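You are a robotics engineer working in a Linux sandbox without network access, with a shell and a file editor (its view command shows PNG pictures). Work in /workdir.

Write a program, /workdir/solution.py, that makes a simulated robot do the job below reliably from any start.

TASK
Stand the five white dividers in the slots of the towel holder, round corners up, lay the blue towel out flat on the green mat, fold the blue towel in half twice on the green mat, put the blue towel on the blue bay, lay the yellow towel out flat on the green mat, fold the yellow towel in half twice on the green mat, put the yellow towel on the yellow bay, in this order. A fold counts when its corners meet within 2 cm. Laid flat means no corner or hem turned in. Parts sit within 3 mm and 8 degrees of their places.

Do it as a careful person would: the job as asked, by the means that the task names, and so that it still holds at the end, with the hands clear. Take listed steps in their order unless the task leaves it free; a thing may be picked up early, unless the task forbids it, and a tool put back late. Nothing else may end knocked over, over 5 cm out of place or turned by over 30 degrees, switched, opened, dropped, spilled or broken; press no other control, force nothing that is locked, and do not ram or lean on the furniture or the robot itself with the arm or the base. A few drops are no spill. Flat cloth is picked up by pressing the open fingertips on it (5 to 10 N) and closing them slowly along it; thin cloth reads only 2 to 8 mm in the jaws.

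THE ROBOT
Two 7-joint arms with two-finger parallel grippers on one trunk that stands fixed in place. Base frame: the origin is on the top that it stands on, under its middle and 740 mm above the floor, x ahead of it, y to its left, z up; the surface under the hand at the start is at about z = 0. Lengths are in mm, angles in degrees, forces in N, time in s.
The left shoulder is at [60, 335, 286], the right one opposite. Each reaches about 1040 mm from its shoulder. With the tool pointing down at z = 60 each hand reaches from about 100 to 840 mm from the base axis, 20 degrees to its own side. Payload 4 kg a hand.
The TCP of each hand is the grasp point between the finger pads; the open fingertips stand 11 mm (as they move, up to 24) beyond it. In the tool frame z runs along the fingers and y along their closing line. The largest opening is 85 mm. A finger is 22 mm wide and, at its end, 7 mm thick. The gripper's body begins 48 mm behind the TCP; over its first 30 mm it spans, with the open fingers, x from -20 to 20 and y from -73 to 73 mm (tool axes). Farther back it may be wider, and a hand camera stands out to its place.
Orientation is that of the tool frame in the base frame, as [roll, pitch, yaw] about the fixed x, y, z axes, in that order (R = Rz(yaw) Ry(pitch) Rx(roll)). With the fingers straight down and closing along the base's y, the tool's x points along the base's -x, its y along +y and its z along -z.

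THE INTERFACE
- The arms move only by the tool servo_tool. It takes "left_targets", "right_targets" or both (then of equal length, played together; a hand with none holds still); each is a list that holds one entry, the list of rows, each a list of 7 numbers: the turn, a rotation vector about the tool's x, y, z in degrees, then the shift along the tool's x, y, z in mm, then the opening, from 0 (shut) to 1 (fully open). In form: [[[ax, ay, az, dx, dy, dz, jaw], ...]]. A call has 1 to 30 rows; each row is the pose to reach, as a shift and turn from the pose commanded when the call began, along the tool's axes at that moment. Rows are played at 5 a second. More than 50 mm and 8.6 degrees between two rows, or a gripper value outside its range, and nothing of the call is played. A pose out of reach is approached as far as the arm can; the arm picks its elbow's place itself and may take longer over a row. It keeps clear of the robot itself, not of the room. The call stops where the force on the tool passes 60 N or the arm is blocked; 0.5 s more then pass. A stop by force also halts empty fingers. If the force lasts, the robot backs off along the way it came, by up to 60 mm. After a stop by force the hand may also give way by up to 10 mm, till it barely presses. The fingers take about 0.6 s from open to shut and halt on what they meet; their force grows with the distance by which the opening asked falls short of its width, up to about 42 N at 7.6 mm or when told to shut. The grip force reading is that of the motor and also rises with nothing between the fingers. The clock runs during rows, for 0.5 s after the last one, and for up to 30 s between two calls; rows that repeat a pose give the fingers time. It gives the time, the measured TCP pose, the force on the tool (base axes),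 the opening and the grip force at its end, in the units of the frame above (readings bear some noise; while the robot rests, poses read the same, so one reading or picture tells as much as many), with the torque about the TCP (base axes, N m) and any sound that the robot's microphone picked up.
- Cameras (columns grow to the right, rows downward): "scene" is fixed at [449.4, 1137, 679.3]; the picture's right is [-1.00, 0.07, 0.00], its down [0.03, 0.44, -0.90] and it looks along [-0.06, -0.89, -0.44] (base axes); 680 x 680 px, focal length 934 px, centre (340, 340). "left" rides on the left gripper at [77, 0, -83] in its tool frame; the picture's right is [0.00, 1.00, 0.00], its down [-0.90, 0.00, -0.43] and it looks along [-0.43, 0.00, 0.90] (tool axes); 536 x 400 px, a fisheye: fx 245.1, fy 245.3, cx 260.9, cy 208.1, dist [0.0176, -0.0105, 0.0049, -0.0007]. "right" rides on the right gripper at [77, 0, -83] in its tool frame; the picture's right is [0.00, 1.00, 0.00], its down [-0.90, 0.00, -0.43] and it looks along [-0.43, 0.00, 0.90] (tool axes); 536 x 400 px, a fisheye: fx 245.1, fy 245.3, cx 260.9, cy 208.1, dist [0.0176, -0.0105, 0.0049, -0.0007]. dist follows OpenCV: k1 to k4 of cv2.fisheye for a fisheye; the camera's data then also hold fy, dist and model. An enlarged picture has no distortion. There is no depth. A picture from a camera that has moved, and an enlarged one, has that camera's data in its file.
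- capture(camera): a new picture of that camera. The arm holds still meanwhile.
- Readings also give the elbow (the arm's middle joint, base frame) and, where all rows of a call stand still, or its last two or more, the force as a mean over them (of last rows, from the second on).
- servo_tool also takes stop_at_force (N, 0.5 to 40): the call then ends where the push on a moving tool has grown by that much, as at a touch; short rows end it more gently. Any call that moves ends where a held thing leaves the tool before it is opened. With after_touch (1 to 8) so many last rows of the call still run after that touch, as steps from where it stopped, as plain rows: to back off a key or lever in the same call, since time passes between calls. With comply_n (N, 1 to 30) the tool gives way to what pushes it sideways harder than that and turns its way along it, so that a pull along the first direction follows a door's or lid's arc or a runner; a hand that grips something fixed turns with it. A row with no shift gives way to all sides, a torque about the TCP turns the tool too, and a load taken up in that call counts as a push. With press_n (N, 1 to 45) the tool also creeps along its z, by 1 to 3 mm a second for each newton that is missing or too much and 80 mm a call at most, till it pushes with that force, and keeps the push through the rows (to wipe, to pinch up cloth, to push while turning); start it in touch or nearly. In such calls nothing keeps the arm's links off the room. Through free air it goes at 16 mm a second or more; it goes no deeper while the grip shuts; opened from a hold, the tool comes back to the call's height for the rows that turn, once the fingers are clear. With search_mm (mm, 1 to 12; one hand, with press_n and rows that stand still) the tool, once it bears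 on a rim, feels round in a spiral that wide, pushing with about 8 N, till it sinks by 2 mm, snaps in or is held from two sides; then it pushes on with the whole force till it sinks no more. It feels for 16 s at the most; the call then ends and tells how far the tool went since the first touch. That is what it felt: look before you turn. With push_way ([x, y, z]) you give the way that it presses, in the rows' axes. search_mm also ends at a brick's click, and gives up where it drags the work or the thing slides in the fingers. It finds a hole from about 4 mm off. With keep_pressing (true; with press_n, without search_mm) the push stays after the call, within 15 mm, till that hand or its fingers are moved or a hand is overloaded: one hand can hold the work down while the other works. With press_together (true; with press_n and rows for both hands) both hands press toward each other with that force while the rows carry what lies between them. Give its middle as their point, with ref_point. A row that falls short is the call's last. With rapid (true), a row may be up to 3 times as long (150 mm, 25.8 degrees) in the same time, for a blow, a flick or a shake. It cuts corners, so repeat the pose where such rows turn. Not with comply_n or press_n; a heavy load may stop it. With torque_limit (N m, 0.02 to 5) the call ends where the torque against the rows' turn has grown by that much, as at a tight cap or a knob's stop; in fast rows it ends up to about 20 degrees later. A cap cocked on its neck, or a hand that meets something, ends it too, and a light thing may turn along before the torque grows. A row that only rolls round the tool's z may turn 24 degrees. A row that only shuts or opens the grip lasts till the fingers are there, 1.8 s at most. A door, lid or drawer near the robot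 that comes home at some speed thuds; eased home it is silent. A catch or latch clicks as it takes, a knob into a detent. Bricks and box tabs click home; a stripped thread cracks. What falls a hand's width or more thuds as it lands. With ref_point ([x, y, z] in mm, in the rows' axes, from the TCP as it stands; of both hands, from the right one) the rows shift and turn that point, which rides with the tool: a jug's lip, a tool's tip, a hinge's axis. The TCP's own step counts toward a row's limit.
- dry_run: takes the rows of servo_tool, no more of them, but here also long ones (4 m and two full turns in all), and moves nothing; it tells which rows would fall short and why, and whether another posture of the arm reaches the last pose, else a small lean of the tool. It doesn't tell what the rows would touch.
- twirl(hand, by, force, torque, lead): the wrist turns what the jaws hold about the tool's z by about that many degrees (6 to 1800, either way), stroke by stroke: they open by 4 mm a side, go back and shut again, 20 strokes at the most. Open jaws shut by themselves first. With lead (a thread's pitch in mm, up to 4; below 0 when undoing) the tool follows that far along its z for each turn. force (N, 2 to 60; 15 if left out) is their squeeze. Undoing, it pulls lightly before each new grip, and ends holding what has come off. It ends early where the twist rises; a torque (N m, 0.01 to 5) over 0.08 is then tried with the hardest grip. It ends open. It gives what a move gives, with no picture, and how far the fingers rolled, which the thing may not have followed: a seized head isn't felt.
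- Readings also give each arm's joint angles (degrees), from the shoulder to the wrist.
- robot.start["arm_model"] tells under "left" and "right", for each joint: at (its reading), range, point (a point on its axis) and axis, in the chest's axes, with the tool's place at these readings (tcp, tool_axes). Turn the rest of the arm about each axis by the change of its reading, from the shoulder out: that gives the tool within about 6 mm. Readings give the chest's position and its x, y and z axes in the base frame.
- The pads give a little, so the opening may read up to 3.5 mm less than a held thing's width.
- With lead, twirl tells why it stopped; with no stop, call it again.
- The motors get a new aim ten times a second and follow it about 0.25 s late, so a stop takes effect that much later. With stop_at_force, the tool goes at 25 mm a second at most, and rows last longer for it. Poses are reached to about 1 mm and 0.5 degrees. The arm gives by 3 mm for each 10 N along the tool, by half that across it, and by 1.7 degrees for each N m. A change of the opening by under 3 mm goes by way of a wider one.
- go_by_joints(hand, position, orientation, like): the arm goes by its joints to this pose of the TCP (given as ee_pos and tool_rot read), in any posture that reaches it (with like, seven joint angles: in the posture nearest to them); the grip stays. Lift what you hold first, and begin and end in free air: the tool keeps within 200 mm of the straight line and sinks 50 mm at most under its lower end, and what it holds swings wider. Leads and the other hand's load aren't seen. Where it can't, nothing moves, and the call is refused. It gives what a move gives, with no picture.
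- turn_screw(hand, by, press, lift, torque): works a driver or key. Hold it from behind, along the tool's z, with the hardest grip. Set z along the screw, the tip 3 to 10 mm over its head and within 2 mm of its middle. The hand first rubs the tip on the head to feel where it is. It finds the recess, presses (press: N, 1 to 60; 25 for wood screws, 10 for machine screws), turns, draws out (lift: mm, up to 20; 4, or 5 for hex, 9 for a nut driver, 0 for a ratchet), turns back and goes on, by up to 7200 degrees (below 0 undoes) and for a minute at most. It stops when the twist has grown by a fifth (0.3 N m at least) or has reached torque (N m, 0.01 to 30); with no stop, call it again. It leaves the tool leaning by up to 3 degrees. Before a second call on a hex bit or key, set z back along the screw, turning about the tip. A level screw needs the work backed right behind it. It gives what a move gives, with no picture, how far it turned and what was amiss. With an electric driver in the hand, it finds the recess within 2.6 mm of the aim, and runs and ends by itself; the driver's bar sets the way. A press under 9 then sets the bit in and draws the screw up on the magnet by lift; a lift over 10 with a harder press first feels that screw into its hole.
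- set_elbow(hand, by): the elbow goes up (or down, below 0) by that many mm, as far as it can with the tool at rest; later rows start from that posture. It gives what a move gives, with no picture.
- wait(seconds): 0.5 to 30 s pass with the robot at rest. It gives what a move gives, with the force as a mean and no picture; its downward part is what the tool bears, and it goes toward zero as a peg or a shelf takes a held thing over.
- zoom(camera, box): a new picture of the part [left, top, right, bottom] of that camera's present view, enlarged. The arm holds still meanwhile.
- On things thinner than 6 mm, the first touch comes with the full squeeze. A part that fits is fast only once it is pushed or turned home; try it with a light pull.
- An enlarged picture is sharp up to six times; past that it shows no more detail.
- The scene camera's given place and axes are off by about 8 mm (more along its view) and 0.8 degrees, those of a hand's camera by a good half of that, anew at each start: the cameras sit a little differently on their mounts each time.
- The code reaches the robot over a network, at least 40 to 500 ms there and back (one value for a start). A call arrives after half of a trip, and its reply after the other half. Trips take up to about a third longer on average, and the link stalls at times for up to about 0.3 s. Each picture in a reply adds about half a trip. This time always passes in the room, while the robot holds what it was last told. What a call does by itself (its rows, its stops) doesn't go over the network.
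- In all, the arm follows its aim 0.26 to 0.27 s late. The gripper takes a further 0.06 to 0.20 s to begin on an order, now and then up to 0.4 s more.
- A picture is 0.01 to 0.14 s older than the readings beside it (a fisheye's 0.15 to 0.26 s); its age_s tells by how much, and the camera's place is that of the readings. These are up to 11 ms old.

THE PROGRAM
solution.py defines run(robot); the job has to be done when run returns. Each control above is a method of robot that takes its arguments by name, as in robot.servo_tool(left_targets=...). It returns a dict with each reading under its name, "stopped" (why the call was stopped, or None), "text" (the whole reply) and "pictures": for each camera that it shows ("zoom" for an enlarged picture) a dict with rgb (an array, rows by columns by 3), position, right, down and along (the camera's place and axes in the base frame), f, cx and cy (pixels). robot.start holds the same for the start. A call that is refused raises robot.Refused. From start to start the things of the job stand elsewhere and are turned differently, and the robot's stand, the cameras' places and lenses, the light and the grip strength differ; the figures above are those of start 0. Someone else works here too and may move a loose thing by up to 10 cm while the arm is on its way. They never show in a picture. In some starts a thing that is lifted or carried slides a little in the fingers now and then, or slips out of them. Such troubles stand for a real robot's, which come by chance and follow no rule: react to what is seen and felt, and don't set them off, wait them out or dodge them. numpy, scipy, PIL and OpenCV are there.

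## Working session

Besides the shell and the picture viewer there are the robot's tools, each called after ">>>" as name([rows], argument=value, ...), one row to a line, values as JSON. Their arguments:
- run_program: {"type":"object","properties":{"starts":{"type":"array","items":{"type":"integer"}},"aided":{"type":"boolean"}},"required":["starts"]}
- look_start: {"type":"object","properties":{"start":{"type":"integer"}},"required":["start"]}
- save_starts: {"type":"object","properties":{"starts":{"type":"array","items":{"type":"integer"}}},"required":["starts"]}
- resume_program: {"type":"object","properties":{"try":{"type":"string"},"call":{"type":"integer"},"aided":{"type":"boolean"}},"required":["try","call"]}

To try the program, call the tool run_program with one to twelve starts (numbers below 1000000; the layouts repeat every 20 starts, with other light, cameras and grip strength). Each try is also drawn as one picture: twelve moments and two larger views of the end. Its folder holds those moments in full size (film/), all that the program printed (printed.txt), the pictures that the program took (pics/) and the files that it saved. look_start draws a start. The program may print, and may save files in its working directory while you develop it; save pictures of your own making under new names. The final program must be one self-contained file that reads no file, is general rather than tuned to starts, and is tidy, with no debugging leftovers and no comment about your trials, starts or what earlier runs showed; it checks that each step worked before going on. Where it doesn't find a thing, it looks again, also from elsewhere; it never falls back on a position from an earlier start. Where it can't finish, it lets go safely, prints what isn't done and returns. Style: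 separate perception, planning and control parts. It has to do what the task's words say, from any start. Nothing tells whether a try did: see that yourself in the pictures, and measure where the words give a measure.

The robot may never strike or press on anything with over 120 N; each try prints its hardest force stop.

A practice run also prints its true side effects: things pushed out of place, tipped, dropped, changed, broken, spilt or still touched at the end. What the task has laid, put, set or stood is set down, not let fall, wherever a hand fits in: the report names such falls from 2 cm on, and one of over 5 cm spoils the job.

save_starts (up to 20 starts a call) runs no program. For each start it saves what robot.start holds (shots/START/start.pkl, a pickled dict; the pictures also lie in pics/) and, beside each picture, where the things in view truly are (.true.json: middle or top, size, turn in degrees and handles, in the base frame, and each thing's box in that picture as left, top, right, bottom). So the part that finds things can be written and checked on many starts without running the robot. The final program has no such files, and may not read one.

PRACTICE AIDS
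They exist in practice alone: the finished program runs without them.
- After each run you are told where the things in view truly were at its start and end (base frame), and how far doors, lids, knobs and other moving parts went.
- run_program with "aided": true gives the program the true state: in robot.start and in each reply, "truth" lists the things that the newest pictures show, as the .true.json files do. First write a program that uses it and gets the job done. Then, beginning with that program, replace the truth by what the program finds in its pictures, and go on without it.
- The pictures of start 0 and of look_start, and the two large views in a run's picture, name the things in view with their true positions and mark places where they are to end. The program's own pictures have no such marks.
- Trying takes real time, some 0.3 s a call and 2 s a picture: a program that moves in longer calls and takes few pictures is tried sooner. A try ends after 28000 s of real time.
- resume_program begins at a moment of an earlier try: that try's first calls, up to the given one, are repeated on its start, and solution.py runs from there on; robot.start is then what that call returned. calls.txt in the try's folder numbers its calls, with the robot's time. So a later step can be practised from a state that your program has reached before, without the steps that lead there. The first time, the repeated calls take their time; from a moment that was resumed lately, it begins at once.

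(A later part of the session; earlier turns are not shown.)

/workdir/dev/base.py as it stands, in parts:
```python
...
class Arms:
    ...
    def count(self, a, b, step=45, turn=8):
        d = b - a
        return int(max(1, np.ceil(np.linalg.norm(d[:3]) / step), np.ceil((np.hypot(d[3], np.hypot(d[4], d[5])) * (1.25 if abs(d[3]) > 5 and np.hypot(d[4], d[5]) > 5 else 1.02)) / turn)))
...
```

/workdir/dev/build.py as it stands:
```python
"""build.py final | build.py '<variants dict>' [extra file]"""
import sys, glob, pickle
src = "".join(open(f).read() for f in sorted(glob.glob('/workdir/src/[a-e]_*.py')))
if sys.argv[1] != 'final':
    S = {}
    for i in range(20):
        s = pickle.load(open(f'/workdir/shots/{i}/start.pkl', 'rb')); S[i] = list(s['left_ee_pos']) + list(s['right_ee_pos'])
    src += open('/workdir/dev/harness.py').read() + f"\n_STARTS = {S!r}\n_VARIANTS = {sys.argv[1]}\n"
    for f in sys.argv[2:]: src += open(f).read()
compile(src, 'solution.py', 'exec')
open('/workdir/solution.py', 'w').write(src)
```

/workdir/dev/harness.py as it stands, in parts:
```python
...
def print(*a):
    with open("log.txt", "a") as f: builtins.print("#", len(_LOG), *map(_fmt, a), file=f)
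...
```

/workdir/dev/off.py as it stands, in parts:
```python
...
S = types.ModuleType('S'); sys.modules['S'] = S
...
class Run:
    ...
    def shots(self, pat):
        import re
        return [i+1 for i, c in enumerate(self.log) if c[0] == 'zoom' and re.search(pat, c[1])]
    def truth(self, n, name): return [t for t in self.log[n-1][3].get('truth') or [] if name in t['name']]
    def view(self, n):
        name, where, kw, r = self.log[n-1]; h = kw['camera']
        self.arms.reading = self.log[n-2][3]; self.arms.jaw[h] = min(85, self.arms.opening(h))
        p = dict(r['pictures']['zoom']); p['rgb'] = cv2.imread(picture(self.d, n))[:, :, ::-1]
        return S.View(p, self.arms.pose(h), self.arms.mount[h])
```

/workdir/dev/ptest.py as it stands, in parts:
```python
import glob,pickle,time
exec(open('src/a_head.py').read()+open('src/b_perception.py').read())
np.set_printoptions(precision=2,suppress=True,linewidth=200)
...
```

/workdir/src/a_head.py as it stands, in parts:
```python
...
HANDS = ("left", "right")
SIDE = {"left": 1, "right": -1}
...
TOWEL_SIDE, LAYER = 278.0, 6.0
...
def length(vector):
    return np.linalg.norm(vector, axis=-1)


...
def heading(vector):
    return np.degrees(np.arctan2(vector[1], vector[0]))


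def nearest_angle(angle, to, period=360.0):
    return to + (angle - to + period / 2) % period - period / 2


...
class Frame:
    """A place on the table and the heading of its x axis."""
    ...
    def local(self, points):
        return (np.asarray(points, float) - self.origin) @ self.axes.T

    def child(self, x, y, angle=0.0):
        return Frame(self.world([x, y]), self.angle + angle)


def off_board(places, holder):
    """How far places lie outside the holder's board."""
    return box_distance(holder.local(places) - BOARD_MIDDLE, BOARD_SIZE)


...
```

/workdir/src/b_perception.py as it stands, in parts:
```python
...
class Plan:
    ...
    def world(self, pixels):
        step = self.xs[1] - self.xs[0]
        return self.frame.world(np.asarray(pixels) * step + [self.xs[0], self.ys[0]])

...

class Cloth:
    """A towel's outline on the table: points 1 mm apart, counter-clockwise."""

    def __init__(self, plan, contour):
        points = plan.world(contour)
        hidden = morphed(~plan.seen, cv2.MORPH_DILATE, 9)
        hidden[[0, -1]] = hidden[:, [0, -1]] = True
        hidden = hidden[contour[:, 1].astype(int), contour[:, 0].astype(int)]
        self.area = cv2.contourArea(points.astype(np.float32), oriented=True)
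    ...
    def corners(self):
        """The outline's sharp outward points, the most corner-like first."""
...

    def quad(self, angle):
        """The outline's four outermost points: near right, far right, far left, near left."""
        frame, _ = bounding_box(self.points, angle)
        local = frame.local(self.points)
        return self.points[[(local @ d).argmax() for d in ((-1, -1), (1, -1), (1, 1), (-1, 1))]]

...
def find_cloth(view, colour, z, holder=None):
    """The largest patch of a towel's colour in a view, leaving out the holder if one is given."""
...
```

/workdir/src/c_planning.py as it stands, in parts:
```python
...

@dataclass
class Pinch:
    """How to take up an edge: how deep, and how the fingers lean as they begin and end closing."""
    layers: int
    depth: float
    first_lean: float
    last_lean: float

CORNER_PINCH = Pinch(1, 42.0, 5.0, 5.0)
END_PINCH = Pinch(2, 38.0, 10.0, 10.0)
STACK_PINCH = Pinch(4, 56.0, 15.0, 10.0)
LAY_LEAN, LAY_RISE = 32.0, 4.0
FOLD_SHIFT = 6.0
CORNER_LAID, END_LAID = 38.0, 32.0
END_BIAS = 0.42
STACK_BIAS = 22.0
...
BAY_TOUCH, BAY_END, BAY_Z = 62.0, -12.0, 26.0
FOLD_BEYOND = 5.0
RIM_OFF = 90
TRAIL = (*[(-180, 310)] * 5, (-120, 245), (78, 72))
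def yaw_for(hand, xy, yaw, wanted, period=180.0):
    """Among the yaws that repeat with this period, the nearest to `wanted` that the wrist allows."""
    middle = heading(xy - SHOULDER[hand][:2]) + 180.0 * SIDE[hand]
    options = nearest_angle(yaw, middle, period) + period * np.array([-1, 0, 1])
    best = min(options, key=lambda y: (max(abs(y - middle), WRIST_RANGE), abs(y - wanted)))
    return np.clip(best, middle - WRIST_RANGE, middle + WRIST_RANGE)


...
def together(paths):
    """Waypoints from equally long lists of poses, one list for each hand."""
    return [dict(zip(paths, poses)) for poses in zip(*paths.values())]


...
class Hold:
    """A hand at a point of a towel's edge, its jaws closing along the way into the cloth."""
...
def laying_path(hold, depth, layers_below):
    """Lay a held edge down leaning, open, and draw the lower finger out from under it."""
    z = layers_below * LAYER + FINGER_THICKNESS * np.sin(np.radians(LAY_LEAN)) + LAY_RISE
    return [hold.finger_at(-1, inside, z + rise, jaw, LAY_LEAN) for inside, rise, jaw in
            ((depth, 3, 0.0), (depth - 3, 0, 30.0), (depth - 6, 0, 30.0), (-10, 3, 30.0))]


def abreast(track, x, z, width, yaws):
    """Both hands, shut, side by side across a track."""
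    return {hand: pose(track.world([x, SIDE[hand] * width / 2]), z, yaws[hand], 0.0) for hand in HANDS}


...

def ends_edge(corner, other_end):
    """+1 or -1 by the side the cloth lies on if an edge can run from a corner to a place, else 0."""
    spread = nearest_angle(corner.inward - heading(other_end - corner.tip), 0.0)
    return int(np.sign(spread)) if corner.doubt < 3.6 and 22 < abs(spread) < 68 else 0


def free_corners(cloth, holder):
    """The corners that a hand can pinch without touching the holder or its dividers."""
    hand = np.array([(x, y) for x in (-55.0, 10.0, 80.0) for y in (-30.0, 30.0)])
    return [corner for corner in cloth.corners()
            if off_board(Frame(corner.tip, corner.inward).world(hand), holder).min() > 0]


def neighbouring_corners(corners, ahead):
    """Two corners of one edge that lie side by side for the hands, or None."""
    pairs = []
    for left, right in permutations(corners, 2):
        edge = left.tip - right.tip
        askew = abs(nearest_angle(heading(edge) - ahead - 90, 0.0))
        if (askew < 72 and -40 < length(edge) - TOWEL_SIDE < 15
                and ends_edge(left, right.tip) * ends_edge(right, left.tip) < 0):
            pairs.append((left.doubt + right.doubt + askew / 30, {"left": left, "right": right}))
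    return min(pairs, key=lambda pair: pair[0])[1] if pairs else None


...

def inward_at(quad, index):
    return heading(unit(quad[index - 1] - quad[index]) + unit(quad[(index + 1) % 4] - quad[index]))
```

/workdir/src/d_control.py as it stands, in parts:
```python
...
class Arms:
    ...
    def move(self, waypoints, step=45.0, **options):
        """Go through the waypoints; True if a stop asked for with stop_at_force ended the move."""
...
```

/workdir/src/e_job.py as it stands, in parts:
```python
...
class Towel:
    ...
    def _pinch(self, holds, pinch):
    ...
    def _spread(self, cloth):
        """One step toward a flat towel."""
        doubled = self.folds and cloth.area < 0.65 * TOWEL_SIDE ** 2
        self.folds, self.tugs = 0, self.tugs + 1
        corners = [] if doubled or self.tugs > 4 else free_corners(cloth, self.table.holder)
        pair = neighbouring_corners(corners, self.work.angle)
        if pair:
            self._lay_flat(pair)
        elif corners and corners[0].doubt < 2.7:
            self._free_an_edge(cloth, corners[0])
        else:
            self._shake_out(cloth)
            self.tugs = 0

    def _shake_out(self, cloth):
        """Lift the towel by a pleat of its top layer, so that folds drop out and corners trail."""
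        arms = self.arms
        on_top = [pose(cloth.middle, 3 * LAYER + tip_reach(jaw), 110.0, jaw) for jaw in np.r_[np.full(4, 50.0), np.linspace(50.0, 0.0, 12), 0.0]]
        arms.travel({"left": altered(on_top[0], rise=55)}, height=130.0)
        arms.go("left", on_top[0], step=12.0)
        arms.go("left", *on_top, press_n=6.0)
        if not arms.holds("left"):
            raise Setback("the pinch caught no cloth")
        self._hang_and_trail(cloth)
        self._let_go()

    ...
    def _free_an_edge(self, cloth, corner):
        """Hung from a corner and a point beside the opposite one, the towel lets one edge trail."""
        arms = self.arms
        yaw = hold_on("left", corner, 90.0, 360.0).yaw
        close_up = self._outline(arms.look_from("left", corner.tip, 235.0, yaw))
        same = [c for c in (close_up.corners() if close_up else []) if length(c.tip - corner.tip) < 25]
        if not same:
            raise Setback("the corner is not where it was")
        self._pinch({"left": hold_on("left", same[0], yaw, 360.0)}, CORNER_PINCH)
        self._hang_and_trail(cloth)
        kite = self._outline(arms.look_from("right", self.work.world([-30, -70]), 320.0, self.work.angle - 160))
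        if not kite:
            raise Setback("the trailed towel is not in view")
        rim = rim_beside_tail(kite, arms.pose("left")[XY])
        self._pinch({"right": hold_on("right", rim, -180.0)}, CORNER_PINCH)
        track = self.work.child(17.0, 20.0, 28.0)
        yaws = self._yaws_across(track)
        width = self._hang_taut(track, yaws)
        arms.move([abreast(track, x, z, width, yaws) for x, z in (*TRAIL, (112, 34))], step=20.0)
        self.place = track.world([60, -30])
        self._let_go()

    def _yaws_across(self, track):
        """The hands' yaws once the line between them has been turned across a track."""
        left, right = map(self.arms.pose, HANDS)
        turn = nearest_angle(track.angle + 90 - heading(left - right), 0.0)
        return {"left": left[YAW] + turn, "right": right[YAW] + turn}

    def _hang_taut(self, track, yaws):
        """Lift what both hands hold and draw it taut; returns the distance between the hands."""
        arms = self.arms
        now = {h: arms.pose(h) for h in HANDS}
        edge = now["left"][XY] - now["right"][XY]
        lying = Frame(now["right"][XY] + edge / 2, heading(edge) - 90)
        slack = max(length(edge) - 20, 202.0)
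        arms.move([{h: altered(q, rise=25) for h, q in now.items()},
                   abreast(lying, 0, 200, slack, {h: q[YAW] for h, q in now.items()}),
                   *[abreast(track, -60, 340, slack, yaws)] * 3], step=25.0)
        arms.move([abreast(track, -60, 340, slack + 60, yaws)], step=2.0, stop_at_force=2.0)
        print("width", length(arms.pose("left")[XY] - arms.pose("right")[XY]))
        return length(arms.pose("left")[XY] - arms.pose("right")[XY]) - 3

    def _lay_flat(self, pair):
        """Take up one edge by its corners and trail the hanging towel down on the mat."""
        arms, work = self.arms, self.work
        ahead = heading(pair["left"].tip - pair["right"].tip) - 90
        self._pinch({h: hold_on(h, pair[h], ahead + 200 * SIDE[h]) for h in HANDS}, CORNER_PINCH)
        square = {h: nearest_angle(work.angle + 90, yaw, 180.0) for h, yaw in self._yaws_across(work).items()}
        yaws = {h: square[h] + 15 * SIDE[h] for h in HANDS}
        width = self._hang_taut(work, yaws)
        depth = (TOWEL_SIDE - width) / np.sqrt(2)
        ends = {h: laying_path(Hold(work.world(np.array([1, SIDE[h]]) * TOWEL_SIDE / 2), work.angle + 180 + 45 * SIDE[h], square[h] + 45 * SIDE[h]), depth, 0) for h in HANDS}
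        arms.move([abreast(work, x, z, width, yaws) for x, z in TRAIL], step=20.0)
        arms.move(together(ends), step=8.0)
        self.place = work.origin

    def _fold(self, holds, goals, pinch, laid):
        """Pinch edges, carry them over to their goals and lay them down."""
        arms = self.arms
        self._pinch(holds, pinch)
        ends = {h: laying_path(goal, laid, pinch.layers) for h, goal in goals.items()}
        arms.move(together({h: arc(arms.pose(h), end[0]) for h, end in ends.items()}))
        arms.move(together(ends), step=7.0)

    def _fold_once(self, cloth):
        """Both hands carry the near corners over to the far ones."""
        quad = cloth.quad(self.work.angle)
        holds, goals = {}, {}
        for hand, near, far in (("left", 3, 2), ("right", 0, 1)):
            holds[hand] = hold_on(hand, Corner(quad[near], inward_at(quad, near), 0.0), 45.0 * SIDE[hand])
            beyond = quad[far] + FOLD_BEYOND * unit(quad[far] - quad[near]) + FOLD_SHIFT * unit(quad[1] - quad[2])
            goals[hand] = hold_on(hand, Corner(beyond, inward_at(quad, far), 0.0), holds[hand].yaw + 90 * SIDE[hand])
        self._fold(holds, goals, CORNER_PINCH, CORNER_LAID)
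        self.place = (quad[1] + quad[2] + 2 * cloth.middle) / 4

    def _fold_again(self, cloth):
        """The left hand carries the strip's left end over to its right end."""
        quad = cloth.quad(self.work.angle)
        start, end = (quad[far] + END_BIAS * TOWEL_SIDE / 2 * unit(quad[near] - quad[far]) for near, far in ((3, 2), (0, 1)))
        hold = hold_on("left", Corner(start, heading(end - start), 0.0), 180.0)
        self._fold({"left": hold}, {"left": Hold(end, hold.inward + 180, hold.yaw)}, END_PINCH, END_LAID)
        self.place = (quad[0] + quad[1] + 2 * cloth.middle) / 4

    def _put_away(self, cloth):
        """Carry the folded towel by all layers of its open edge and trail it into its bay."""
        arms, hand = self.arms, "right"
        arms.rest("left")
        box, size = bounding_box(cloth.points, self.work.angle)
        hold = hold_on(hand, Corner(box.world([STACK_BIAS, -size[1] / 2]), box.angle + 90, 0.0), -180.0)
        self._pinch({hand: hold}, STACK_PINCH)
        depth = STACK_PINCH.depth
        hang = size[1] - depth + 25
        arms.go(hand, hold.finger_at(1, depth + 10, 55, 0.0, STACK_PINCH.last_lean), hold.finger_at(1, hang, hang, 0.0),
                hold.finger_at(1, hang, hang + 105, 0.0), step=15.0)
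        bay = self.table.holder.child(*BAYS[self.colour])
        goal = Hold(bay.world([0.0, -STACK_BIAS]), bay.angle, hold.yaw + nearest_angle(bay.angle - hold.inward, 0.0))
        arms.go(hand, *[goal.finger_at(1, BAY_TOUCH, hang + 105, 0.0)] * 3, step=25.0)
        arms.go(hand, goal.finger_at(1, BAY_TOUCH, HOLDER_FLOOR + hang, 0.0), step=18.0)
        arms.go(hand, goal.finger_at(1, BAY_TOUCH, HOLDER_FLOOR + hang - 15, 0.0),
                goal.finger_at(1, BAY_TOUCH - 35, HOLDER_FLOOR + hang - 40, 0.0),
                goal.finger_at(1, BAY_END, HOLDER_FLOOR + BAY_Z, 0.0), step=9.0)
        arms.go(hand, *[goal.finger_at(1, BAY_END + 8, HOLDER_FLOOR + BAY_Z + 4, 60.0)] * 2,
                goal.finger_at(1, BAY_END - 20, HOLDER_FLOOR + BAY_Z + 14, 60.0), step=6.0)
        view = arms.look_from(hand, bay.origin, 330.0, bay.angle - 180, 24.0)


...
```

View /workdir/pics/sheet.jpg

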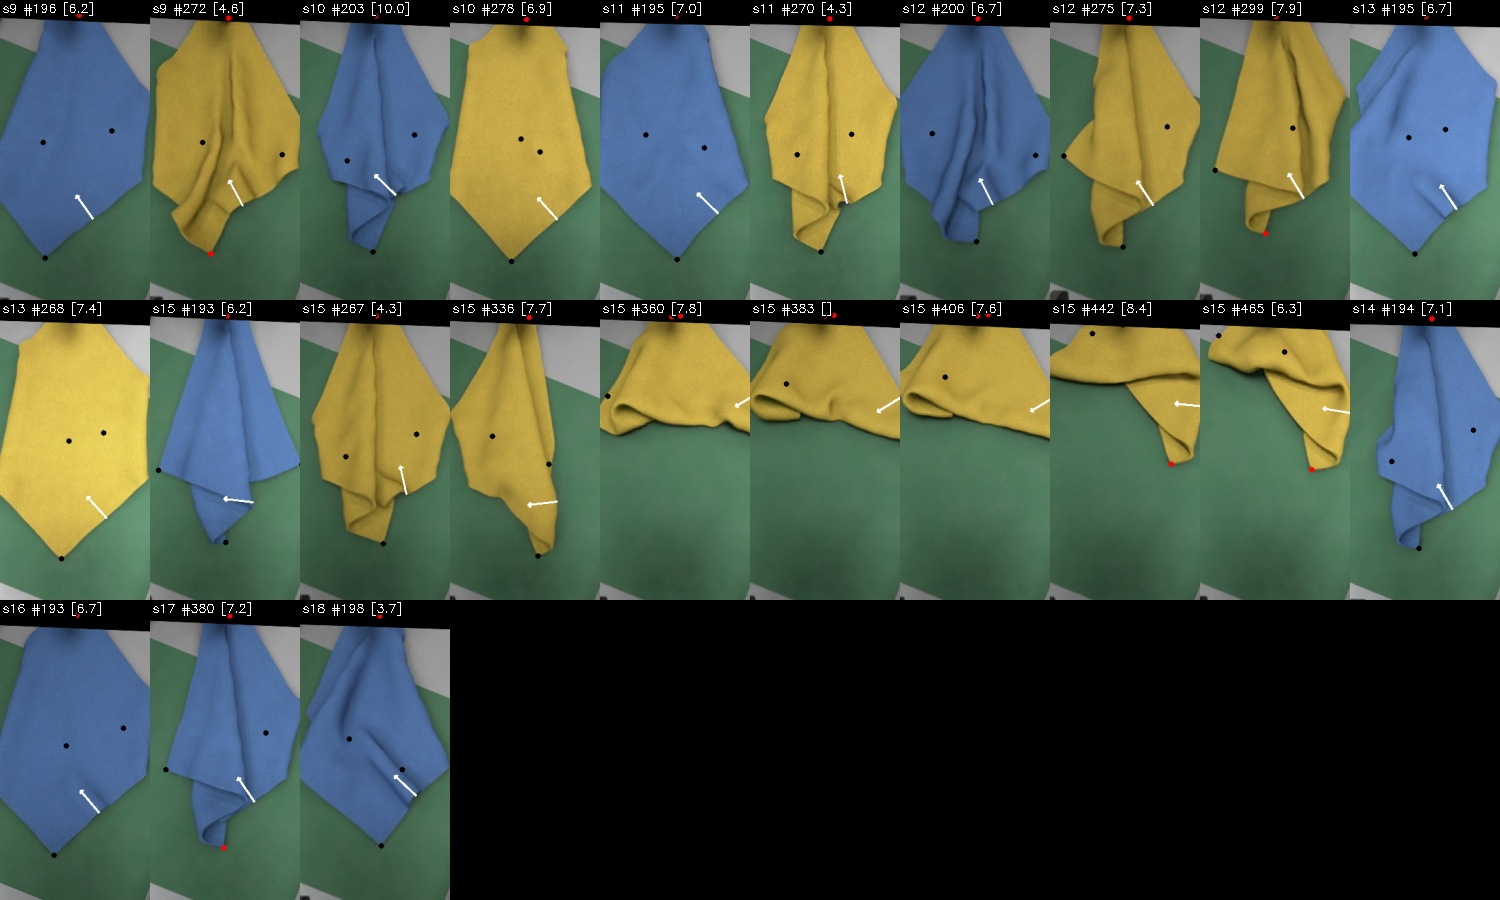

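```bash
cd /workdir && cp -r src dev/src_v22 && python3 - <<'E'
def sub(p,*pairs):
    s=open(p).read()
    for a,b in zip(pairs[::2],pairs[1::2]):
        assert s.count(a)==1,(p,a,s.count(a)); s=s.replace(a,b)
    open(p,'w').write(s)
def between(p,a,b,new):
    s=open(p).read(); i=s.index(a); j=s.index(b,i); open(p,'w').write(s[:i]+new+s[j:])
open('dev/ed.py','w').write('''
def sub(p,*pairs):
    s=open(p).read()
    for a,b in zip(pairs[::2],pairs[1::2]):
        assert s.count(a)==1,(p,a,s.count(a)); s=s.replace(a,b)
    open(p,'w').write(s)
def between(p,a,b,new):
    s=open(p).read(); i=s.index(a); j=s.index(b,i) if b else len(s); open(p,'w').write(s[:i]+new+s[j:])
A,B,C,D,J=['/workdir/src/'+n+'.py' for n in ('a_head','b_perception','c_planning','d_control','e_job')]
''')
B,C,J='src/b_perception.py','src/c_planning.py','src/e_job.py'
sub(B,'''    def quad(self, angle):''','''    def rim(self, near, onward=0):
        """The outline's point so many mm on from a place, and the way into the cloth there."""
        index = length(self.points - near).argmin() + int(onward)
        before, here, after = self.points.take(index + np.array([-16, 0, 16]), axis=0, mode="wrap")
        return Frame(here, heading(after - before) + 90)

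    def quad(self, angle):''')
between(C,'def neighbouring_corners','def inward_at','''def free_edge(cloth, corners, ahead):
    """For each hand a place on one whole edge of the towel, beside its corner; or None."""
    pairs = []
    for left, right in permutations(corners, 2):
        edge = left.tip - right.tip
        askew = abs(nearest_angle(heading(edge) - ahead - 90, 0.0))
        lack, side = TOWEL_SIDE - length(edge), ends_edge(left, right.tip)
        if askew < 72 and -15 < lack < 40 and side * ends_edge(right, left.tip) < 0:
            doubt = left.doubt + right.doubt + askew / 30 + abs(lack) / 10 - 1.5 * side
            pairs.append((doubt, {"left": cloth.rim(left.tip, side * INSET),
                                  "right": cloth.rim(right.tip, -side * INSET)}))
    return min(pairs, key=lambda pair: pair[0])[1] if pairs else None


def rim_beside_tail(kite, held):
    """A place on the rim well off the diagonal that runs from the held corner to the far one."""
    tail = length(kite.points - held).argmax()
    rim = kite.points.take(tail + np.arange(220), axis=0, mode="wrap")
    aside = -Frame(rim[0], heading(held - rim[0])).local(rim)[:, 1]
    return kite.rim(rim[np.argmax(aside >= min(72.0, aside.max() - 22))])


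def hold_on(hand, rim, wanted_yaw, period=180.0):
    return Hold(rim.origin, rim.angle, yaw_for(hand, rim.origin, rim.angle - 90, wanted_yaw, period))


''')
s=open(C).read(); s=s[:s.index('def inward_at')]; open(C,'w').write(s)
sub(C,"END_PINCH = Pinch","EDGE_PINCH = Pinch(1, 38.0, 5.0, 5.0)\nINSET = 42\nEND_PINCH = Pinch","LAY_LEAN, LAY_RISE = 32.0, 4.0","LAY_LEAN, LAY_RISE = 25.0, 12.0","CORNER_LAID, END_LAID = 38.0, 32.0","EDGE_LAID, END_LAID = 38.0, 37.0","FOLD_BEYOND = 5.0\n","","FOLD_SHIFT = 6.0","FOLD_SHIFT = 7.0")
sub(J,"pair = neighbouring_corners(corners, self.work.angle)\n        if pair:\n            self._lay_flat(pair)","edge = free_edge(cloth, corners, self.work.angle)\n        if edge:\n            self._lay_flat(edge)",
'hold_on("left", corner, 90.0, 360.0)','hold_on("left", Frame(corner.tip, corner.inward), 90.0, 360.0)',
'hold_on("left", same[0], yaw, 360.0)','hold_on("left", Frame(same[0].tip, same[0].inward), yaw, 360.0)',
"slack = max(length(edge) - 20, 202.0)","slack = max(length(edge) - 12, TOWEL_SIDE - 2 * INSET - 12)",
"slack + 60, yaws","slack + 70, yaws")
between(J,"    def _lay_flat","    def _fold(",'''    def _lay_flat(self, edge):
        """Take up one edge near its corners and trail the hanging towel down on the mat."""
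        arms, work = self.arms, self.work
        ahead = heading(edge["left"].origin - edge["right"].origin) - 90
        self._pinch({h: hold_on(h, edge[h], ahead + 270 * SIDE[h]) for h in HANDS}, EDGE_PINCH)
        yaws = {h: nearest_angle(work.angle + 90, yaw, 180.0) for h, yaw in self._yaws_across(work).items()}
        width = self._hang_taut(work, yaws)
        ends = {h: laying_path(Hold(work.world([TOWEL_SIDE / 2, SIDE[h] * width / 2]), work.angle + 180, yaws[h]), EDGE_LAID, 0) for h in HANDS}
        arms.move([abreast(work, x, z, width, yaws) for x, z in TRAIL], step=20.0)
        arms.move(together(ends), step=8.0)
        self.place = work.origin

''')
between(J,"    def _fold_once","        self.place = (quad[1]",'''    def _fold_once(self, cloth):
        """Both hands carry the near edge over to the far one."""
        quad = cloth.quad(self.work.angle)
        holds, goals = {}, {}
        for hand, near, far in (("left", 3, 2), ("right", 0, 1)):
            holds[hand] = hold_on(hand, cloth.rim(quad[near], SIDE[hand] * INSET), 270.0 * SIDE[hand])
            goals[hand] = hold_on(hand, cloth.rim(quad[far], -SIDE[hand] * INSET - FOLD_SHIFT), holds[hand].yaw)
        self._fold(holds, goals, EDGE_PINCH, EDGE_LAID)
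''')
E
cat > dev/o_pair.py <<'E'
import sys; sys.path.insert(0,'/workdir/dev')
from off import *
S.print=lambda *a:None
H=S.Frame(np.array([305.,-335.]))
for spec in sys.argv[1:]:
    run,starts=spec.split(':')
    for s in starts.split(','):
        r=Run(run,s)
        for n in r.shots('survey'):
            if n>=len(r.log) or '_spread' not in r.log[n][1]: continue
            v=r.view(n)
            T=min(r.truth(n,' towel'),key=lambda t:np.linalg.norm(np.array(t.get('centre',[9e3,0])[:2])-v.eye[:2])); col=T['name'].split()[0]
            if T['centre'][1]>300: continue
            k=S.find_cloth(v,col,6.0,H); c=np.array(T['own_corners'])[:,:2]
            e=S.free_edge(k,S.free_corners(k,H),0.0)
            if not e: print(s,n,'none'); continue
            ahead=S.heading(e['left'].origin-e['right'].origin)-90
            print(s,n,'ahead %d'%ahead,[(int(S.length(c-f.origin).argmin()),int(S.length(c-f.origin).min()),int(S.hold_on(h,f,ahead+270*S.SIDE[h]).yaw)) for h,f in e.items()])
E
python3 dev/o_pair.py 19:9,10,11,12 22:13,15,14,16,17,18
```

```text
9 208 ahead -22 [(2, 40, 245), (1, 41, -117)]
9 284 ahead -28 [(2, 40, 239), (1, 42, -119)]
10 215 ahead 8 [(2, 37, 274), (1, 43, -270)]
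10 290 ahead -22 [(2, 41, 246), (1, 43, -117)]
11 207 ahead -22 [(2, 42, 250), (1, 42, -117)]
11 282 ahead -33 [(2, 42, 235), (1, 43, -124)]
12 212 ahead -26 [(2, 41, 245), (1, 43, -120)]
12 287 none
12 311 ahead 7 [(2, 35, 268), (3, 36, -270)]
12 323 ahead 0 [(2, 40, 269), (1, 38, -270)]
13 207 ahead -25 [(2, 41, 247), (1, 42, -120)]
13 280 ahead -20 [(2, 41, 249), (1, 43, -116)]
15 205 ahead 56 [(3, 43, 146), (0, 43, -215)]
15 279 ahead 32 [(2, 41, 322), (3, 60, -232)]
15 290 ahead -1 [(2, 42, 285), (3, 64, -276)]
15 301 ahead -70 [(2, 41, 198), (1, 42, -161)]
15 312 ahead -3 [(2, 44, 266), (3, 68, -268)]
15 324 none
15 348 none
15 372 none
15 394 none
15 418 none
15 430 none
15 454 none
15 477 ahead 20 [(3, 87, 312), (2, 77, -262)]
15 488 ahead -5 [(0, 43, 262), (1, 43, -278)]
14 206 ahead 48 [(3, 42, 136), (0, 43, -218)]
16 205 ahead -23 [(2, 41, 245), (1, 42, -117)]
17 392 ahead 9 [(2, 36, 270), (1, 42, -270)]
18 210 ahead 55 [(1, 43, 145), (0, 42, -214)]
```

```bash
cd /workdir && cat > /tmp/o.py <<'E'
import sys; sys.path.insert(0,'/workdir/dev')
from off import *
H=S.Frame(np.array([305.,-335.])); r=Run(22,15)
for n in (279,290,312):
    v=r.view(n); k=S.find_cloth(v,'yellow',6.0,H); print(n,np.array(r.truth(n,'yellow towel')[0]['own_corners']).astype(int).tolist())
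    f=[tuple(c.tip) for c in S.free_corners(k,H)]
    for c in k.corners(): print('  ',c.tip.astype(int),int(c.inward),round(c.doubt,1),tuple(c.tip) in f)
E
python3 /tmp/o.py; python3 dev/v.py pics 22:15:279,290 500 2
```

```text
279 [[478, -114, 3], [293, 64, 3], [432, 269, 15], [521, 38, 3]]
   [431 268] -84 0.8 True
   [ 479 -110] 98 1.1 True
   [594  37] 180 3.5 True
   [281  78] -15 4.6 True
   [283  49] 23 5.0 True
290 [[350, -129, 22], [272, 124, 3], [538, 195, 10], [476, -48, 3]]
   [273 122] -28 1.5 True
   [537 193] -122 2.0 True
   [ 346 -127] 55 2.8 False
   [529 -95] 130 3.6 True
   [ 387 -128] 98 6.8 False
312 [[345, -129, 21], [272, 127, 3], [542, 192, 6], [471, -65, 3]]
   [274 126] -30 1.2 True
   [540 188] -128 2.2 True
   [ 344 -128] 55 2.4 False
   [536 -85] 144 3.4 True
   [546 142] 179 6.9 True
2 tiles
```

View /workdir/pics/sheet.jpg

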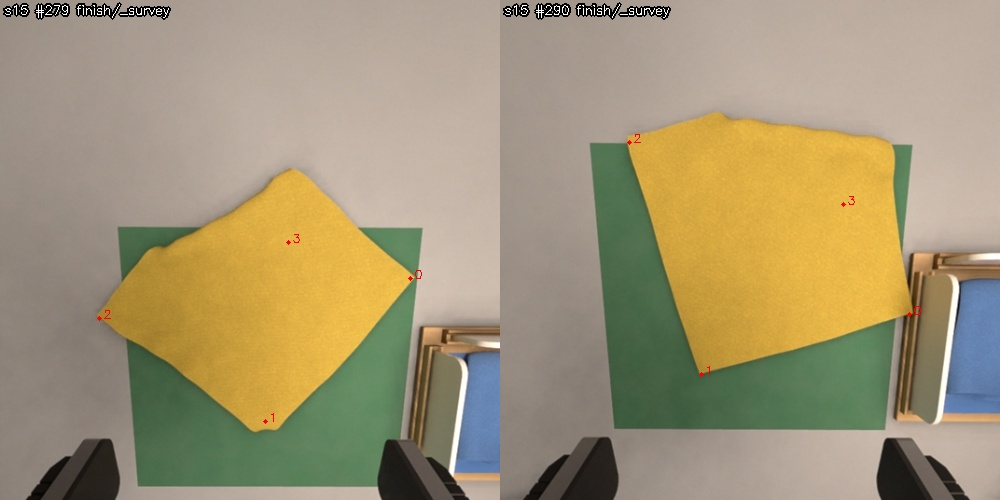

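```bash
cd /workdir && python3 - <<'E'
import sys; sys.path.insert(0,'dev'); from ed import *
between(B,'@dataclass\nclass Corner:','class Cloth:','''@dataclass
class Corner(Frame):
    """A tip of a towel's outline, facing inward; the less its doubt, the more like a true corner."""
    doubt: float = 0.0


''')
between(C,'def ends_edge','def rim_beside_tail','''def has_room(rim, holder):
    """Whether a hand can pinch at a place of a towel's rim without touching the holder."""
    hand = [(x, y) for x in (-55.0, 10.0, 80.0) for y in (-28.0, 28.0)]
    return off_board(rim.world(hand), holder).min() > 0


def cloth_side(corner, other_end):
    """+1 or -1 by the side the cloth lies on if an edge can run from a corner to a place, else 0."""
    spread = nearest_angle(corner.angle - heading(other_end - corner.origin), 0.0)
    return int(np.sign(spread)) if 22 < abs(spread) < 72 else 0


def free_edge(cloth, ahead, holder):
    """For each hand a place on one whole edge of the towel, beside its corner; or None."""
    edges = []
    for left, right in permutations(cloth.corners(), 2):
        edge = Frame(left.origin, heading(right.origin - left.origin))
        span, side = length(right.origin - left.origin), cloth_side(left, right.origin)
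        askew = abs(nearest_angle(edge.angle + 90 - ahead, 0.0))
        if askew > 75 or not -42 < span - TOWEL_SIDE < 15 or side * cloth_side(right, left.origin) >= 0:
            continue
        rims = {"left": cloth.rim(left.origin, side * INSET),
                "right": cloth.rim(right.origin, -side * INSET)}
        bow = max(abs(edge.local(cloth.rim(left.origin, side * run).origin)[1])
                  for run in range(20, int(span), 20))
        doubt = left.doubt + right.doubt + abs(span - TOWEL_SIDE) / 10 + bow / 4
        if doubt < 12 and all(has_room(rim, holder) for rim in rims.values()):
            edges.append((doubt + askew / 30 - 1.5 * side, rims))
    return min(edges, key=lambda edge: edge[0])[1] if edges else None


''')
between(J,"        corners = [] if doubled","    def _shake_out",'''        holder, tangled = self.table.holder, doubled or self.tugs > 4
        corners = [c for c in cloth.corners() if c.doubt < 2.7 and has_room(c, holder)]
        edge = free_edge(cloth, self.work.angle, holder)
        if tangled or not (edge or corners):
            self._shake_out(cloth)
            self.tugs = 0
        elif edge:
            self._lay_flat(edge)
        else:
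            self._free_an_edge(cloth, corners[0])

''')
sub(J,'Frame(corner.tip, corner.inward)','corner','Frame(same[0].tip, same[0].inward)','same[0]','corner.tip, 235.0','corner.origin, 235.0','c.tip - corner.tip','c.origin - corner.origin',
'Corner(start, heading(end - start), 0.0)','Frame(start, heading(end - start))','Corner(box.world([STACK_BIAS, -size[1] / 2]), box.angle + 90, 0.0)','box.child(STACK_BIAS, -size[1] / 2, 90.0)')
sub('dev/o_pair.py','S.free_edge(k,S.free_corners(k,H),0.0)','S.free_edge(k,0.0,H)')
E
python3 dev/o_pair.py 19:10,12 22:15,17 | tr '\n' ';'; python3 dev/build.py '{"all":{"SLOTS":(),"ROUNDS":8},1:{"INSET":34},2:{"INSET":52},5:{"EDGE_PINCH":(1,46,5,5),"EDGE_LAID":46,"INSET":48},6:{"EDGE_PINCH":(1,32,14,14),"EDGE_LAID":32}}'
```

```text
10 215 ahead 8 [(2, 37, 274), (1, 43, -270)];10 290 ahead -22 [(2, 41, 246), (1, 43, -117)];12 212 ahead -26 [(2, 41, 245), (1, 43, -120)];12 287 none;12 311 ahead 7 [(2, 35, 268), (3, 36, -270)];12 323 ahead -2 [(3, 42, 268), (0, 42, -270)];15 205 ahead 56 [(3, 43, 146), (0, 43, -215)];15 279 ahead -37 [(2, 41, 235), (1, 48, -129)];15 290 ahead -74 [(2, 41, 197), (1, 42, -163)];15 301 ahead -70 [(2, 41, 198), (1, 42, -161)];15 312 ahead -3 [(2, 44, 266), (3, 68, -268)];15 324 none;15 348 ahead 76 [(3, 39, 164), (0, 42, -204)];15 372 ahead -62 [(3, 39, 212), (0, 38, -156)];15 394 ahead -30 [(1, 21, 252), (2, 36, -294)];15 418 ahead -61 [(3, 41, 208), (0, 36, -160)];15 430 none;15 454 none;15 477 none;15 488 ahead -5 [(0, 43, 262), (1, 43, -278)];17 392 ahead 9 [(2, 36, 270), (1, 42, -270)];
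```

>>> run_program(starts=[0,1,2,5,6], aided=true)

```text
start 0: the program ran to its end; ended at 550 s after 207 calls; force stops 0; side effects: none; picture: runs/023_start0/film.png
truly, at the start (base frame, mm): white divider middle [599.0, -442.0, 44.0], turned 18.0 degrees; white divider middle [586.0, -402.0, 44.0], turned 18.0 degrees; white divider middle [573.0, -362.0, 44.0], turned 18.0 degrees; white divider middle [560.0, -322.0, 44.0], turned 18.0 degrees; white divider middle [547.0, -282.0, 44.0], turned 18.0 degrees; blue towel middle [281.0, 348.0, 23.0], its own corners [[221.0, 386.0, 3.0], [297.0, 330.0, 4.0], [364.0, 234.0, 12.0], [226.0, 411.0, 38.0]], 27% lying open; green mat top [365.0, 60.0, 0.0], turned -90.0 degrees; blue bay top [305.0, -237.0, 12.0], turned -90.0 degrees; yellow towel middle [481.0, 348.0, 23.0], its own corners [[421.0, 386.0, 3.0], [497.0, 330.0, 4.0], [566.0, 236.0, 12.0], [426.0, 409.0, 37.0]], 27% lying open; yellow bay top [305.0, -433.0, 12.0], turned -90.0 degrees; divider stand middle [573.0, -362.0, 9.0], turned 18.0 degrees; wooden towel holder middle [315.0, -335.0, 13.0], turned -90.0 degrees
truly, at the end (base frame, mm): white divider middle [599.0, -442.0, 44.0], turned 18.0 degrees; white divider middle [586.0, -402.0, 44.0], turned 18.0 degrees; white divider middle [573.0, -362.0, 44.0], turned 18.0 degrees; white divider middle [560.0, -322.0, 44.0], turned 18.0 degrees; white divider middle [547.0, -282.0, 44.0], turned 18.0 degrees; blue towel middle [307.0, -244.0, 26.0], its own corners [[239.0, -307.0, 15.0], [260.0, -315.0, 15.0], [256.0, -304.0, 50.0], [231.0, -301.0, 25.0]], 28% lying open; green mat top [365.0, 60.0, 0.0], turned -90.0 degrees; blue bay top [305.0, -237.0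, 12.0], turned -90.0 degrees; yellow towel middle [311.0, -444.0, 29.0], its own corners [[255.0, -510.0, 22.0], [244.0, -496.0, 15.0], [280.0, -487.0, 57.0], [234.0, -483.0, 41.0]], 26% lying open; yellow bay top [305.0, -432.0, 12.0], turned -90.0 degrees; divider stand middle [573.0, -362.0, 9.0], turned 18.0 degrees; wooden towel holder middle [315.0, -335.0, 13.0], turned -90.0 degrees

start 1: the program ran to its end; ended at 641 s after 229 calls; force stops 0; side effects: none; picture: runs/023_start1/film.png
truly, at the start (base frame, mm): white divider middle [578.0, -422.0, 44.0], turned -9.0 degrees; white divider middle [584.0, -380.0, 44.0], turned -9.0 degrees; white divider middle [591.0, -339.0, 44.0], turned -9.0 degrees; white divider middle [598.0, -297.0, 44.0], turned -9.0 degrees; white divider middle [605.0, -256.0, 44.0], turned -9.0 degrees; blue towel middle [281.0, 348.0, 23.0], its own corners [[221.0, 386.0, 3.0], [297.0, 330.0, 4.0], [364.0, 234.0, 12.0], [226.0, 411.0, 38.0]], 27% lying open; green mat top [365.0, 60.0, 0.0], turned -90.0 degrees; blue bay top [305.0, -237.0, 12.0], turned -90.0 degrees; yellow towel middle [481.0, 348.0, 23.0], its own corners [[421.0, 386.0, 3.0], [497.0, 330.0, 4.0], [566.0, 236.0, 12.0], [426.0, 409.0, 37.0]], 27% lying open; yellow bay top [305.0, -433.0, 12.0], turned -90.0 degrees; wooden towel holder middle [315.0, -335.0, 13.0], turned -90.0 degrees; divider stand middle [591.0, -339.0, 9.0], turned -9.0 degrees
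truly, at the end (base frame, mm): white divider middle [578.0, -422.0, 44.0], turned -9.0 degrees; white divider middle [584.0, -380.0, 44.0], turned -9.0 degrees; white divider middle [591.0, -339.0, 44.0], turned -9.0 degrees; white divider middle [598.0, -297.0, 44.0], turned -9.0 degrees; white divider middle [605.0, -256.0, 44.0], turned -9.0 degrees; blue towel middle [304.0, -241.0, 26.0], its own corners [[253.0, -305.0, 32.0], [234.0, -303.0, 20.0], [239.0, -308.0, 17.0], [254.0, -300.0, 15.0]], 28% lying open; green mat top [365.0, 60.0, 0.0], turned -90.0 degrees; blue bay top [305.0, -237.0, 12.0], turned -90.0 degrees; yellow towel middle [305.0, -441.0, 24.0], its own corners [[240.0, -506.0, 15.0], [257.0, -511.0, 15.0], [257.0, -505.0, 43.0], [235.0, -507.0, 19.0]], 28% lying open; yellow bay top [305.0, -433.0, 12.0], turned -90.0 degrees; divider stand middle [591.0, -339.0, 9.0], turned -9.0 degrees; wooden towel holder middle [315.0, -335.0, 13.0], turned -90.0 degrees

start 2: the program ran to its end; ended at 482 s after 195 calls; force stops 0; side effects: none; picture: runs/023_start2/film.png
truly, at the start (base frame, mm): white divider middle [542.0, -426.0, 44.0], turned -4.0 degrees; white divider middle [545.0, -384.0, 44.0], turned -4.0 degrees; white divider middle [548.0, -342.0, 44.0], turned -4.0 degrees; white divider middle [551.0, -300.0, 44.0], turned -4.0 degrees; white divider middle [553.0, -258.0, 44.0], turned -4.0 degrees; blue towel middle [281.0, 348.0, 23.0], its own corners [[221.0, 386.0, 3.0], [297.0, 330.0, 4.0], [364.0, 234.0, 12.0], [226.0, 411.0, 38.0]], 27% lying open; green mat top [365.0, 60.0, 0.0], turned -90.0 degrees; blue bay top [305.0, -237.0, 12.0], turned -90.0 degrees; yellow towel middle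 [481.0, 348.0, 23.0], its own corners [[421.0, 386.0, 3.0], [497.0, 330.0, 4.0], [566.0, 236.0, 12.0], [426.0, 409.0, 37.0]], 27% lying open; yellow bay top [305.0, -433.0, 12.0], turned -90.0 degrees; divider stand middle [548.0, -342.0, 9.0], turned -4.0 degrees; wooden towel holder middle [315.0, -335.0, 13.0], turned -90.0 degrees
truly, at the end (base frame, mm): white divider middle [542.0, -426.0, 44.0], turned -4.0 degrees; white divider middle [545.0, -384.0, 44.0], turned -4.0 degrees; white divider middle [548.0, -342.0, 44.0], turned -4.0 degrees; white divider middle [551.0, -300.0, 44.0], turned -4.0 degrees; white divider middle [553.0, -258.0, 44.0], turned -4.0 degrees; blue towel middle [318.0, -242.0, 26.0], its own corners [[262.0, -297.0, 15.0], [253.0, -297.0, 33.0], [244.0, -297.0, 21.0], [251.0, -300.0, 19.0]], 26% lying open; green mat top [365.0, 60.0, 0.0], turned -90.0 degrees; blue bay top [305.0, -237.0, 12.0], turned -90.0 degrees; yellow towel middle [315.0, -442.0, 25.0], its own corners [[246.0, -499.0, 20.0], [258.0, -507.0, 15.0], [257.0, -494.0, 40.0], [237.0, -489.0, 23.0]], 27% lying open; yellow bay top [305.0, -433.0, 12.0], turned -90.0 degrees; divider stand middle [548.0, -342.0, 9.0], turned -4.0 degrees; wooden towel holder middle [315.0, -335.0, 13.0], turned -90.0 degrees

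start 5: the program ran to its end; ended at 676 s after 259 calls; force stops 0; side effects: towel yellow is still touched; picture: runs/023_start5/film.png
truly, at the start (base frame, mm): white divider middle [565.0, -410.0, 44.0], turned -21.0 degrees; white divider middle [580.0, -370.0, 44.0], turned -21.0 degrees; white divider middle [595.0, -331.0, 44.0], turned -21.0 degrees; white divider middle [610.0, -292.0, 44.0], turned -21.0 degrees; white divider middle [624.0, -253.0, 44.0], turned -21.0 degrees; blue towel middle [281.0, 348.0, 23.0], its own corners [[221.0, 386.0, 3.0], [297.0, 330.0, 4.0], [364.0, 234.0, 12.0], [226.0, 411.0, 38.0]], 27% lying open; green mat top [365.0, 60.0, 0.0], turned -90.0 degrees; blue bay top [305.0, -237.0, 12.0], turned -90.0 degrees; yellow towel middle [481.0, 348.0, 23.0], its own corners [[421.0, 386.0, 3.0], [497.0, 330.0, 4.0], [566.0, 236.0, 12.0], [426.0, 409.0, 37.0]], 27% lying open; yellow bay top [305.0, -433.0, 12.0], turned -90.0 degrees; divider stand middle [595.0, -331.0, 9.0], turned -21.0 degrees; wooden towel holder middle [315.0, -335.0, 13.0], turned -90.0 degrees
truly, at the end (base frame, mm): white divider middle [565.0, -410.0, 44.0], turned -21.0 degrees; white divider middle [580.0, -370.0, 44.0], turned -21.0 degrees; white divider middle [595.0, -331.0, 44.0], turned -21.0 degrees; white divider middle [610.0, -292.0, 44.0], turned -21.0 degrees; white divider middle [624.0, -253.0, 44.0], turned -21.0 degrees; blue towel middle [304.0, -246.0, 25.0], its own corners [[233.0, -308.0, 15.0], [261.0, -324.0, 15.0], [246.0, -298.0, 41.0], [231.0, -302.0, 20.0]], 29% lying open; green mat top [365.0, 60.0, 0.0], turned -90.0 degrees; blue bay top [305.0, -238.0, 12.0], turned -90.0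 degrees; yellow towel middle [442.0, 58.0, 9.0], its own corners [[355.0, 168.0, 4.0], [389.0, 197.0, 10.0], [372.0, -59.0, 3.0], [406.0, -80.0, 11.0]], 51% lying open; yellow bay top [305.0, -433.0, 12.0], turned -90.0 degrees; divider stand middle [595.0, -331.0, 9.0], turned -21.0 degrees; wooden towel holder middle [315.0, -335.0, 13.0], turned -90.0 degrees

start 6: the program ran to its end; ended at 644 s after 259 calls; force stops 0; side effects: none; picture: runs/023_start6/film.png
truly, at the start (base frame, mm): white divider middle [557.0, -441.0, 44.0], turned -6.0 degrees; white divider middle [561.0, -399.0, 44.0], turned -6.0 degrees; white divider middle [566.0, -358.0, 44.0], turned -6.0 degrees; white divider middle [570.0, -316.0, 44.0], turned -6.0 degrees; white divider middle [575.0, -274.0, 44.0], turned -6.0 degrees; blue towel middle [281.0, 348.0, 23.0], its own corners [[221.0, 386.0, 3.0], [297.0, 330.0, 4.0], [364.0, 234.0, 12.0], [226.0, 411.0, 38.0]], 27% lying open; green mat top [365.0, 60.0, 0.0], turned -90.0 degrees; blue bay top [305.0, -237.0, 12.0], turned -90.0 degrees; yellow towel middle [481.0, 348.0, 23.0], its own corners [[421.0, 386.0, 3.0], [497.0, 330.0, 4.0], [566.0, 236.0, 12.0], [426.0, 409.0, 37.0]], 27% lying open; yellow bay top [305.0, -433.0, 12.0], turned -90.0 degrees; wooden towel holder middle [315.0, -335.0, 13.0], turned -90.0 degrees; divider stand middle [566.0, -358.0, 9.0], turned -6.0 degrees
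truly, at the end (base frame, mm): white divider middle [557.0, -441.0, 44.0], turned -6.0 degrees; white divider middle [561.0, -399.0, 44.0], turned -6.0 degrees; white divider middle [566.0, -358.0, 44.0], turned -6.0 degrees; white divider middle [570.0, -316.0, 44.0], turned -6.0 degrees; white divider middle [575.0, -274.0, 44.0], turned -6.0 degrees; blue towel middle [299.0, -248.0, 25.0], its own corners [[234.0, -313.0, 15.0], [252.0, -324.0, 15.0], [249.0, -305.0, 45.0], [226.0, -303.0, 22.0]], 28% lying open; green mat top [365.0, 60.0, 0.0], turned -90.0 degrees; blue bay top [305.0, -237.0, 12.0], turned -90.0 degrees; yellow towel middle [307.0, -440.0, 26.0], its own corners [[235.0, -469.0, 19.0], [236.0, -494.0, 18.0], [246.0, -505.0, 25.0], [240.0, -506.0, 15.0]], 27% lying open; yellow bay top [305.0, -432.0, 12.0], turned -90.0 degrees; divider stand middle [566.0, -358.0, 9.0], turned -6.0 degrees; wooden towel holder middle [315.0, -335.0, 13.0], turned -90.0 degrees
```

```bash
cd /workdir && python3 dev/fs.py - && for d in runs/023*; do grep -E "pinch|width" $d/log.txt | cut -d' ' -f3- | tr '\n' ' ' | sed 's/pinch //g'; echo; done
```

```text
== 0 {'SLOTS': (), 'ROUNDS': 8}
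  b fl #91 z 10,5,7,3 | half 0,-7,7 10,-11,15 | #109 0,-7,5 -3,-14,12 -10,2,30 (17) | bay -8,-21,0 -14,-29,10 -11,-4,35 (32) at 2,-7
  y fll #175 z 6,7,3,3 | half 15,19,5 -11,9,18 | #194 15,19,3 -9,-7,5 -9,39,40 (46) | bay 14,11,7 -13,-10,26 -9,36,42 (46) at 6,-11
== 1 {'SLOTS': (), 'ROUNDS': 8, 'INSET': 34}
  b ffll #125 z 7,3,5,7 | half -5,-9,15 8,-9,9 | #143 1,-9,6 -6,-21,13 -9,-4,21 (22) | bay 8,-15,2 3,-20,5 5,-1,17 (20) at -1,-4
  y fl #198 z 15,4,5,3 | half 3,-7,10 6,-8,12 | #216 4,-8,5 0,-18,11 -2,1,28 (19) | bay -5,-17,0 -4,-22,4 -6,0,28 (22) at 0,-8
== 2 {'SLOTS': (), 'ROUNDS': 8, 'INSET': 52}
  b fl #90 z 7,9,3,6 | half 3,-5,6 13,-14,14 | #108 3,-5,6 -3,-12,6 -8,-1,20 (12) | bay 3,-11,4 0,-18,6 0,-9,18 (18) at 13,-5
  y fl #163 z 5,4,5,3 | half 4,-7,6 6,-9,8 | #181 4,-7,5 -5,-25,9 -9,-9,24 (25) | bay -8,-12,5 -18,-21,8 -13,-1,25 (28) at 10,-9
== 5 {'SLOTS': (), 'ROUNDS': 8, 'EDGE_PINCH': (1, 46, 5, 5), 'EDGE_LAID': 46, 'INSET': 48}
    # 259 CRASH Traceback (most recent call last):
    <run_path>.Setback: the yellow towel could not be finished
  b fl #92 z 5,5,4,3 | half -7,-12,5 9,-13,10 | #111 -7,-12,6 -14,-18,13 -19,-6,26 (23) | bay -16,-28,0 -22,-30,5 -26,-15,26 (37) at -1,-9
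== 6 {'SLOTS': (), 'ROUNDS': 8, 'EDGE_PINCH': (1, 32, 14, 14), 'EDGE_LAID': 32}
    # 182 NOTE finish/_spread/_lay_flat/_hang_taut [stopped in row 15 (right hand): the held thing left the tool; the commanded pose is now the measured one]
    # 182 yellow towel: stopped in row 15 (right hand): the held thing left the tool; the commanded pose is now the measured one
  b ffl #115 z 4,3,3,3 | half -3,-3,5 3,-11,17 | #134 -3,-3,5 -9,-16,11 -11,3,24 (19) | bay -11,-18,0 -21,-26,7 -19,-3,30 (33) at -6,-11
  y flfl #227 z 3,3,5,8 | half -32,-5,6 -6,-16,0 | #245 -31,-6,6 -8,-5,6 -3,4,14 (32) | bay -37,-5,4 -12,-4,3 -1,6,10 (38) at 2,-7
[3.7] [5.8] width 236.2 [4.6 4.4] width 196.1 [5.4 4.7] [7.5] [9.4] [3.4] [3.9] width 263.2 [3.6 5.3] width 186.9 [4.8 3.4] width 191.6 [4.1 4.4] [7.7] [9.2] 
[4.4] [6.9] width 256.1 [4.4] [8.1] width 293.1 [7.1 6.0] width 196.5 [4.3 7.6] width 202.1 [4.3 4.4] [12.1] [13.6] [4.7] [7.2] width 242.9 [3.9 4.2] width 205.7 [4.6 4.5] [8.9] [12.7] 
[2.9] [4.4] width 262.8 [4.7 4.1] width 169.4 [4.3 4.9] [7.8] [15.8] [2.6] [4.8] width 250.3 [4.4 4.2] width 168.2 [4.2 5.8] [6.8] [9.0] 
[4.3] [6.8] width 268.5 [7.7 7.9] width 177.1 [5.8 7.2] [10.7] [11.5] [4.6] [6.3] width 245.4 [5.1] [6.7] width 291.5 [7.8 5.5] width 182.1 [7.7 14.6] width 184.6 [7.0] [6.2] width 244.0 [8.5 6.2] width 178.6 [7.9 7.9] width 184.7 
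[3.1] [6.7] width 263.0 [2.8] [7.5] width 253.8 [3.7 2.6] width 203.3 [3.8 3.8] [6.7] [12.8] [2.9] [4.9] width 256.6 [3.5 3.1] [8.7] [4.5] width 253.1 [3.0 3.3] width 193.5 [3.3 4.4] [7.0] [13.0] 
```

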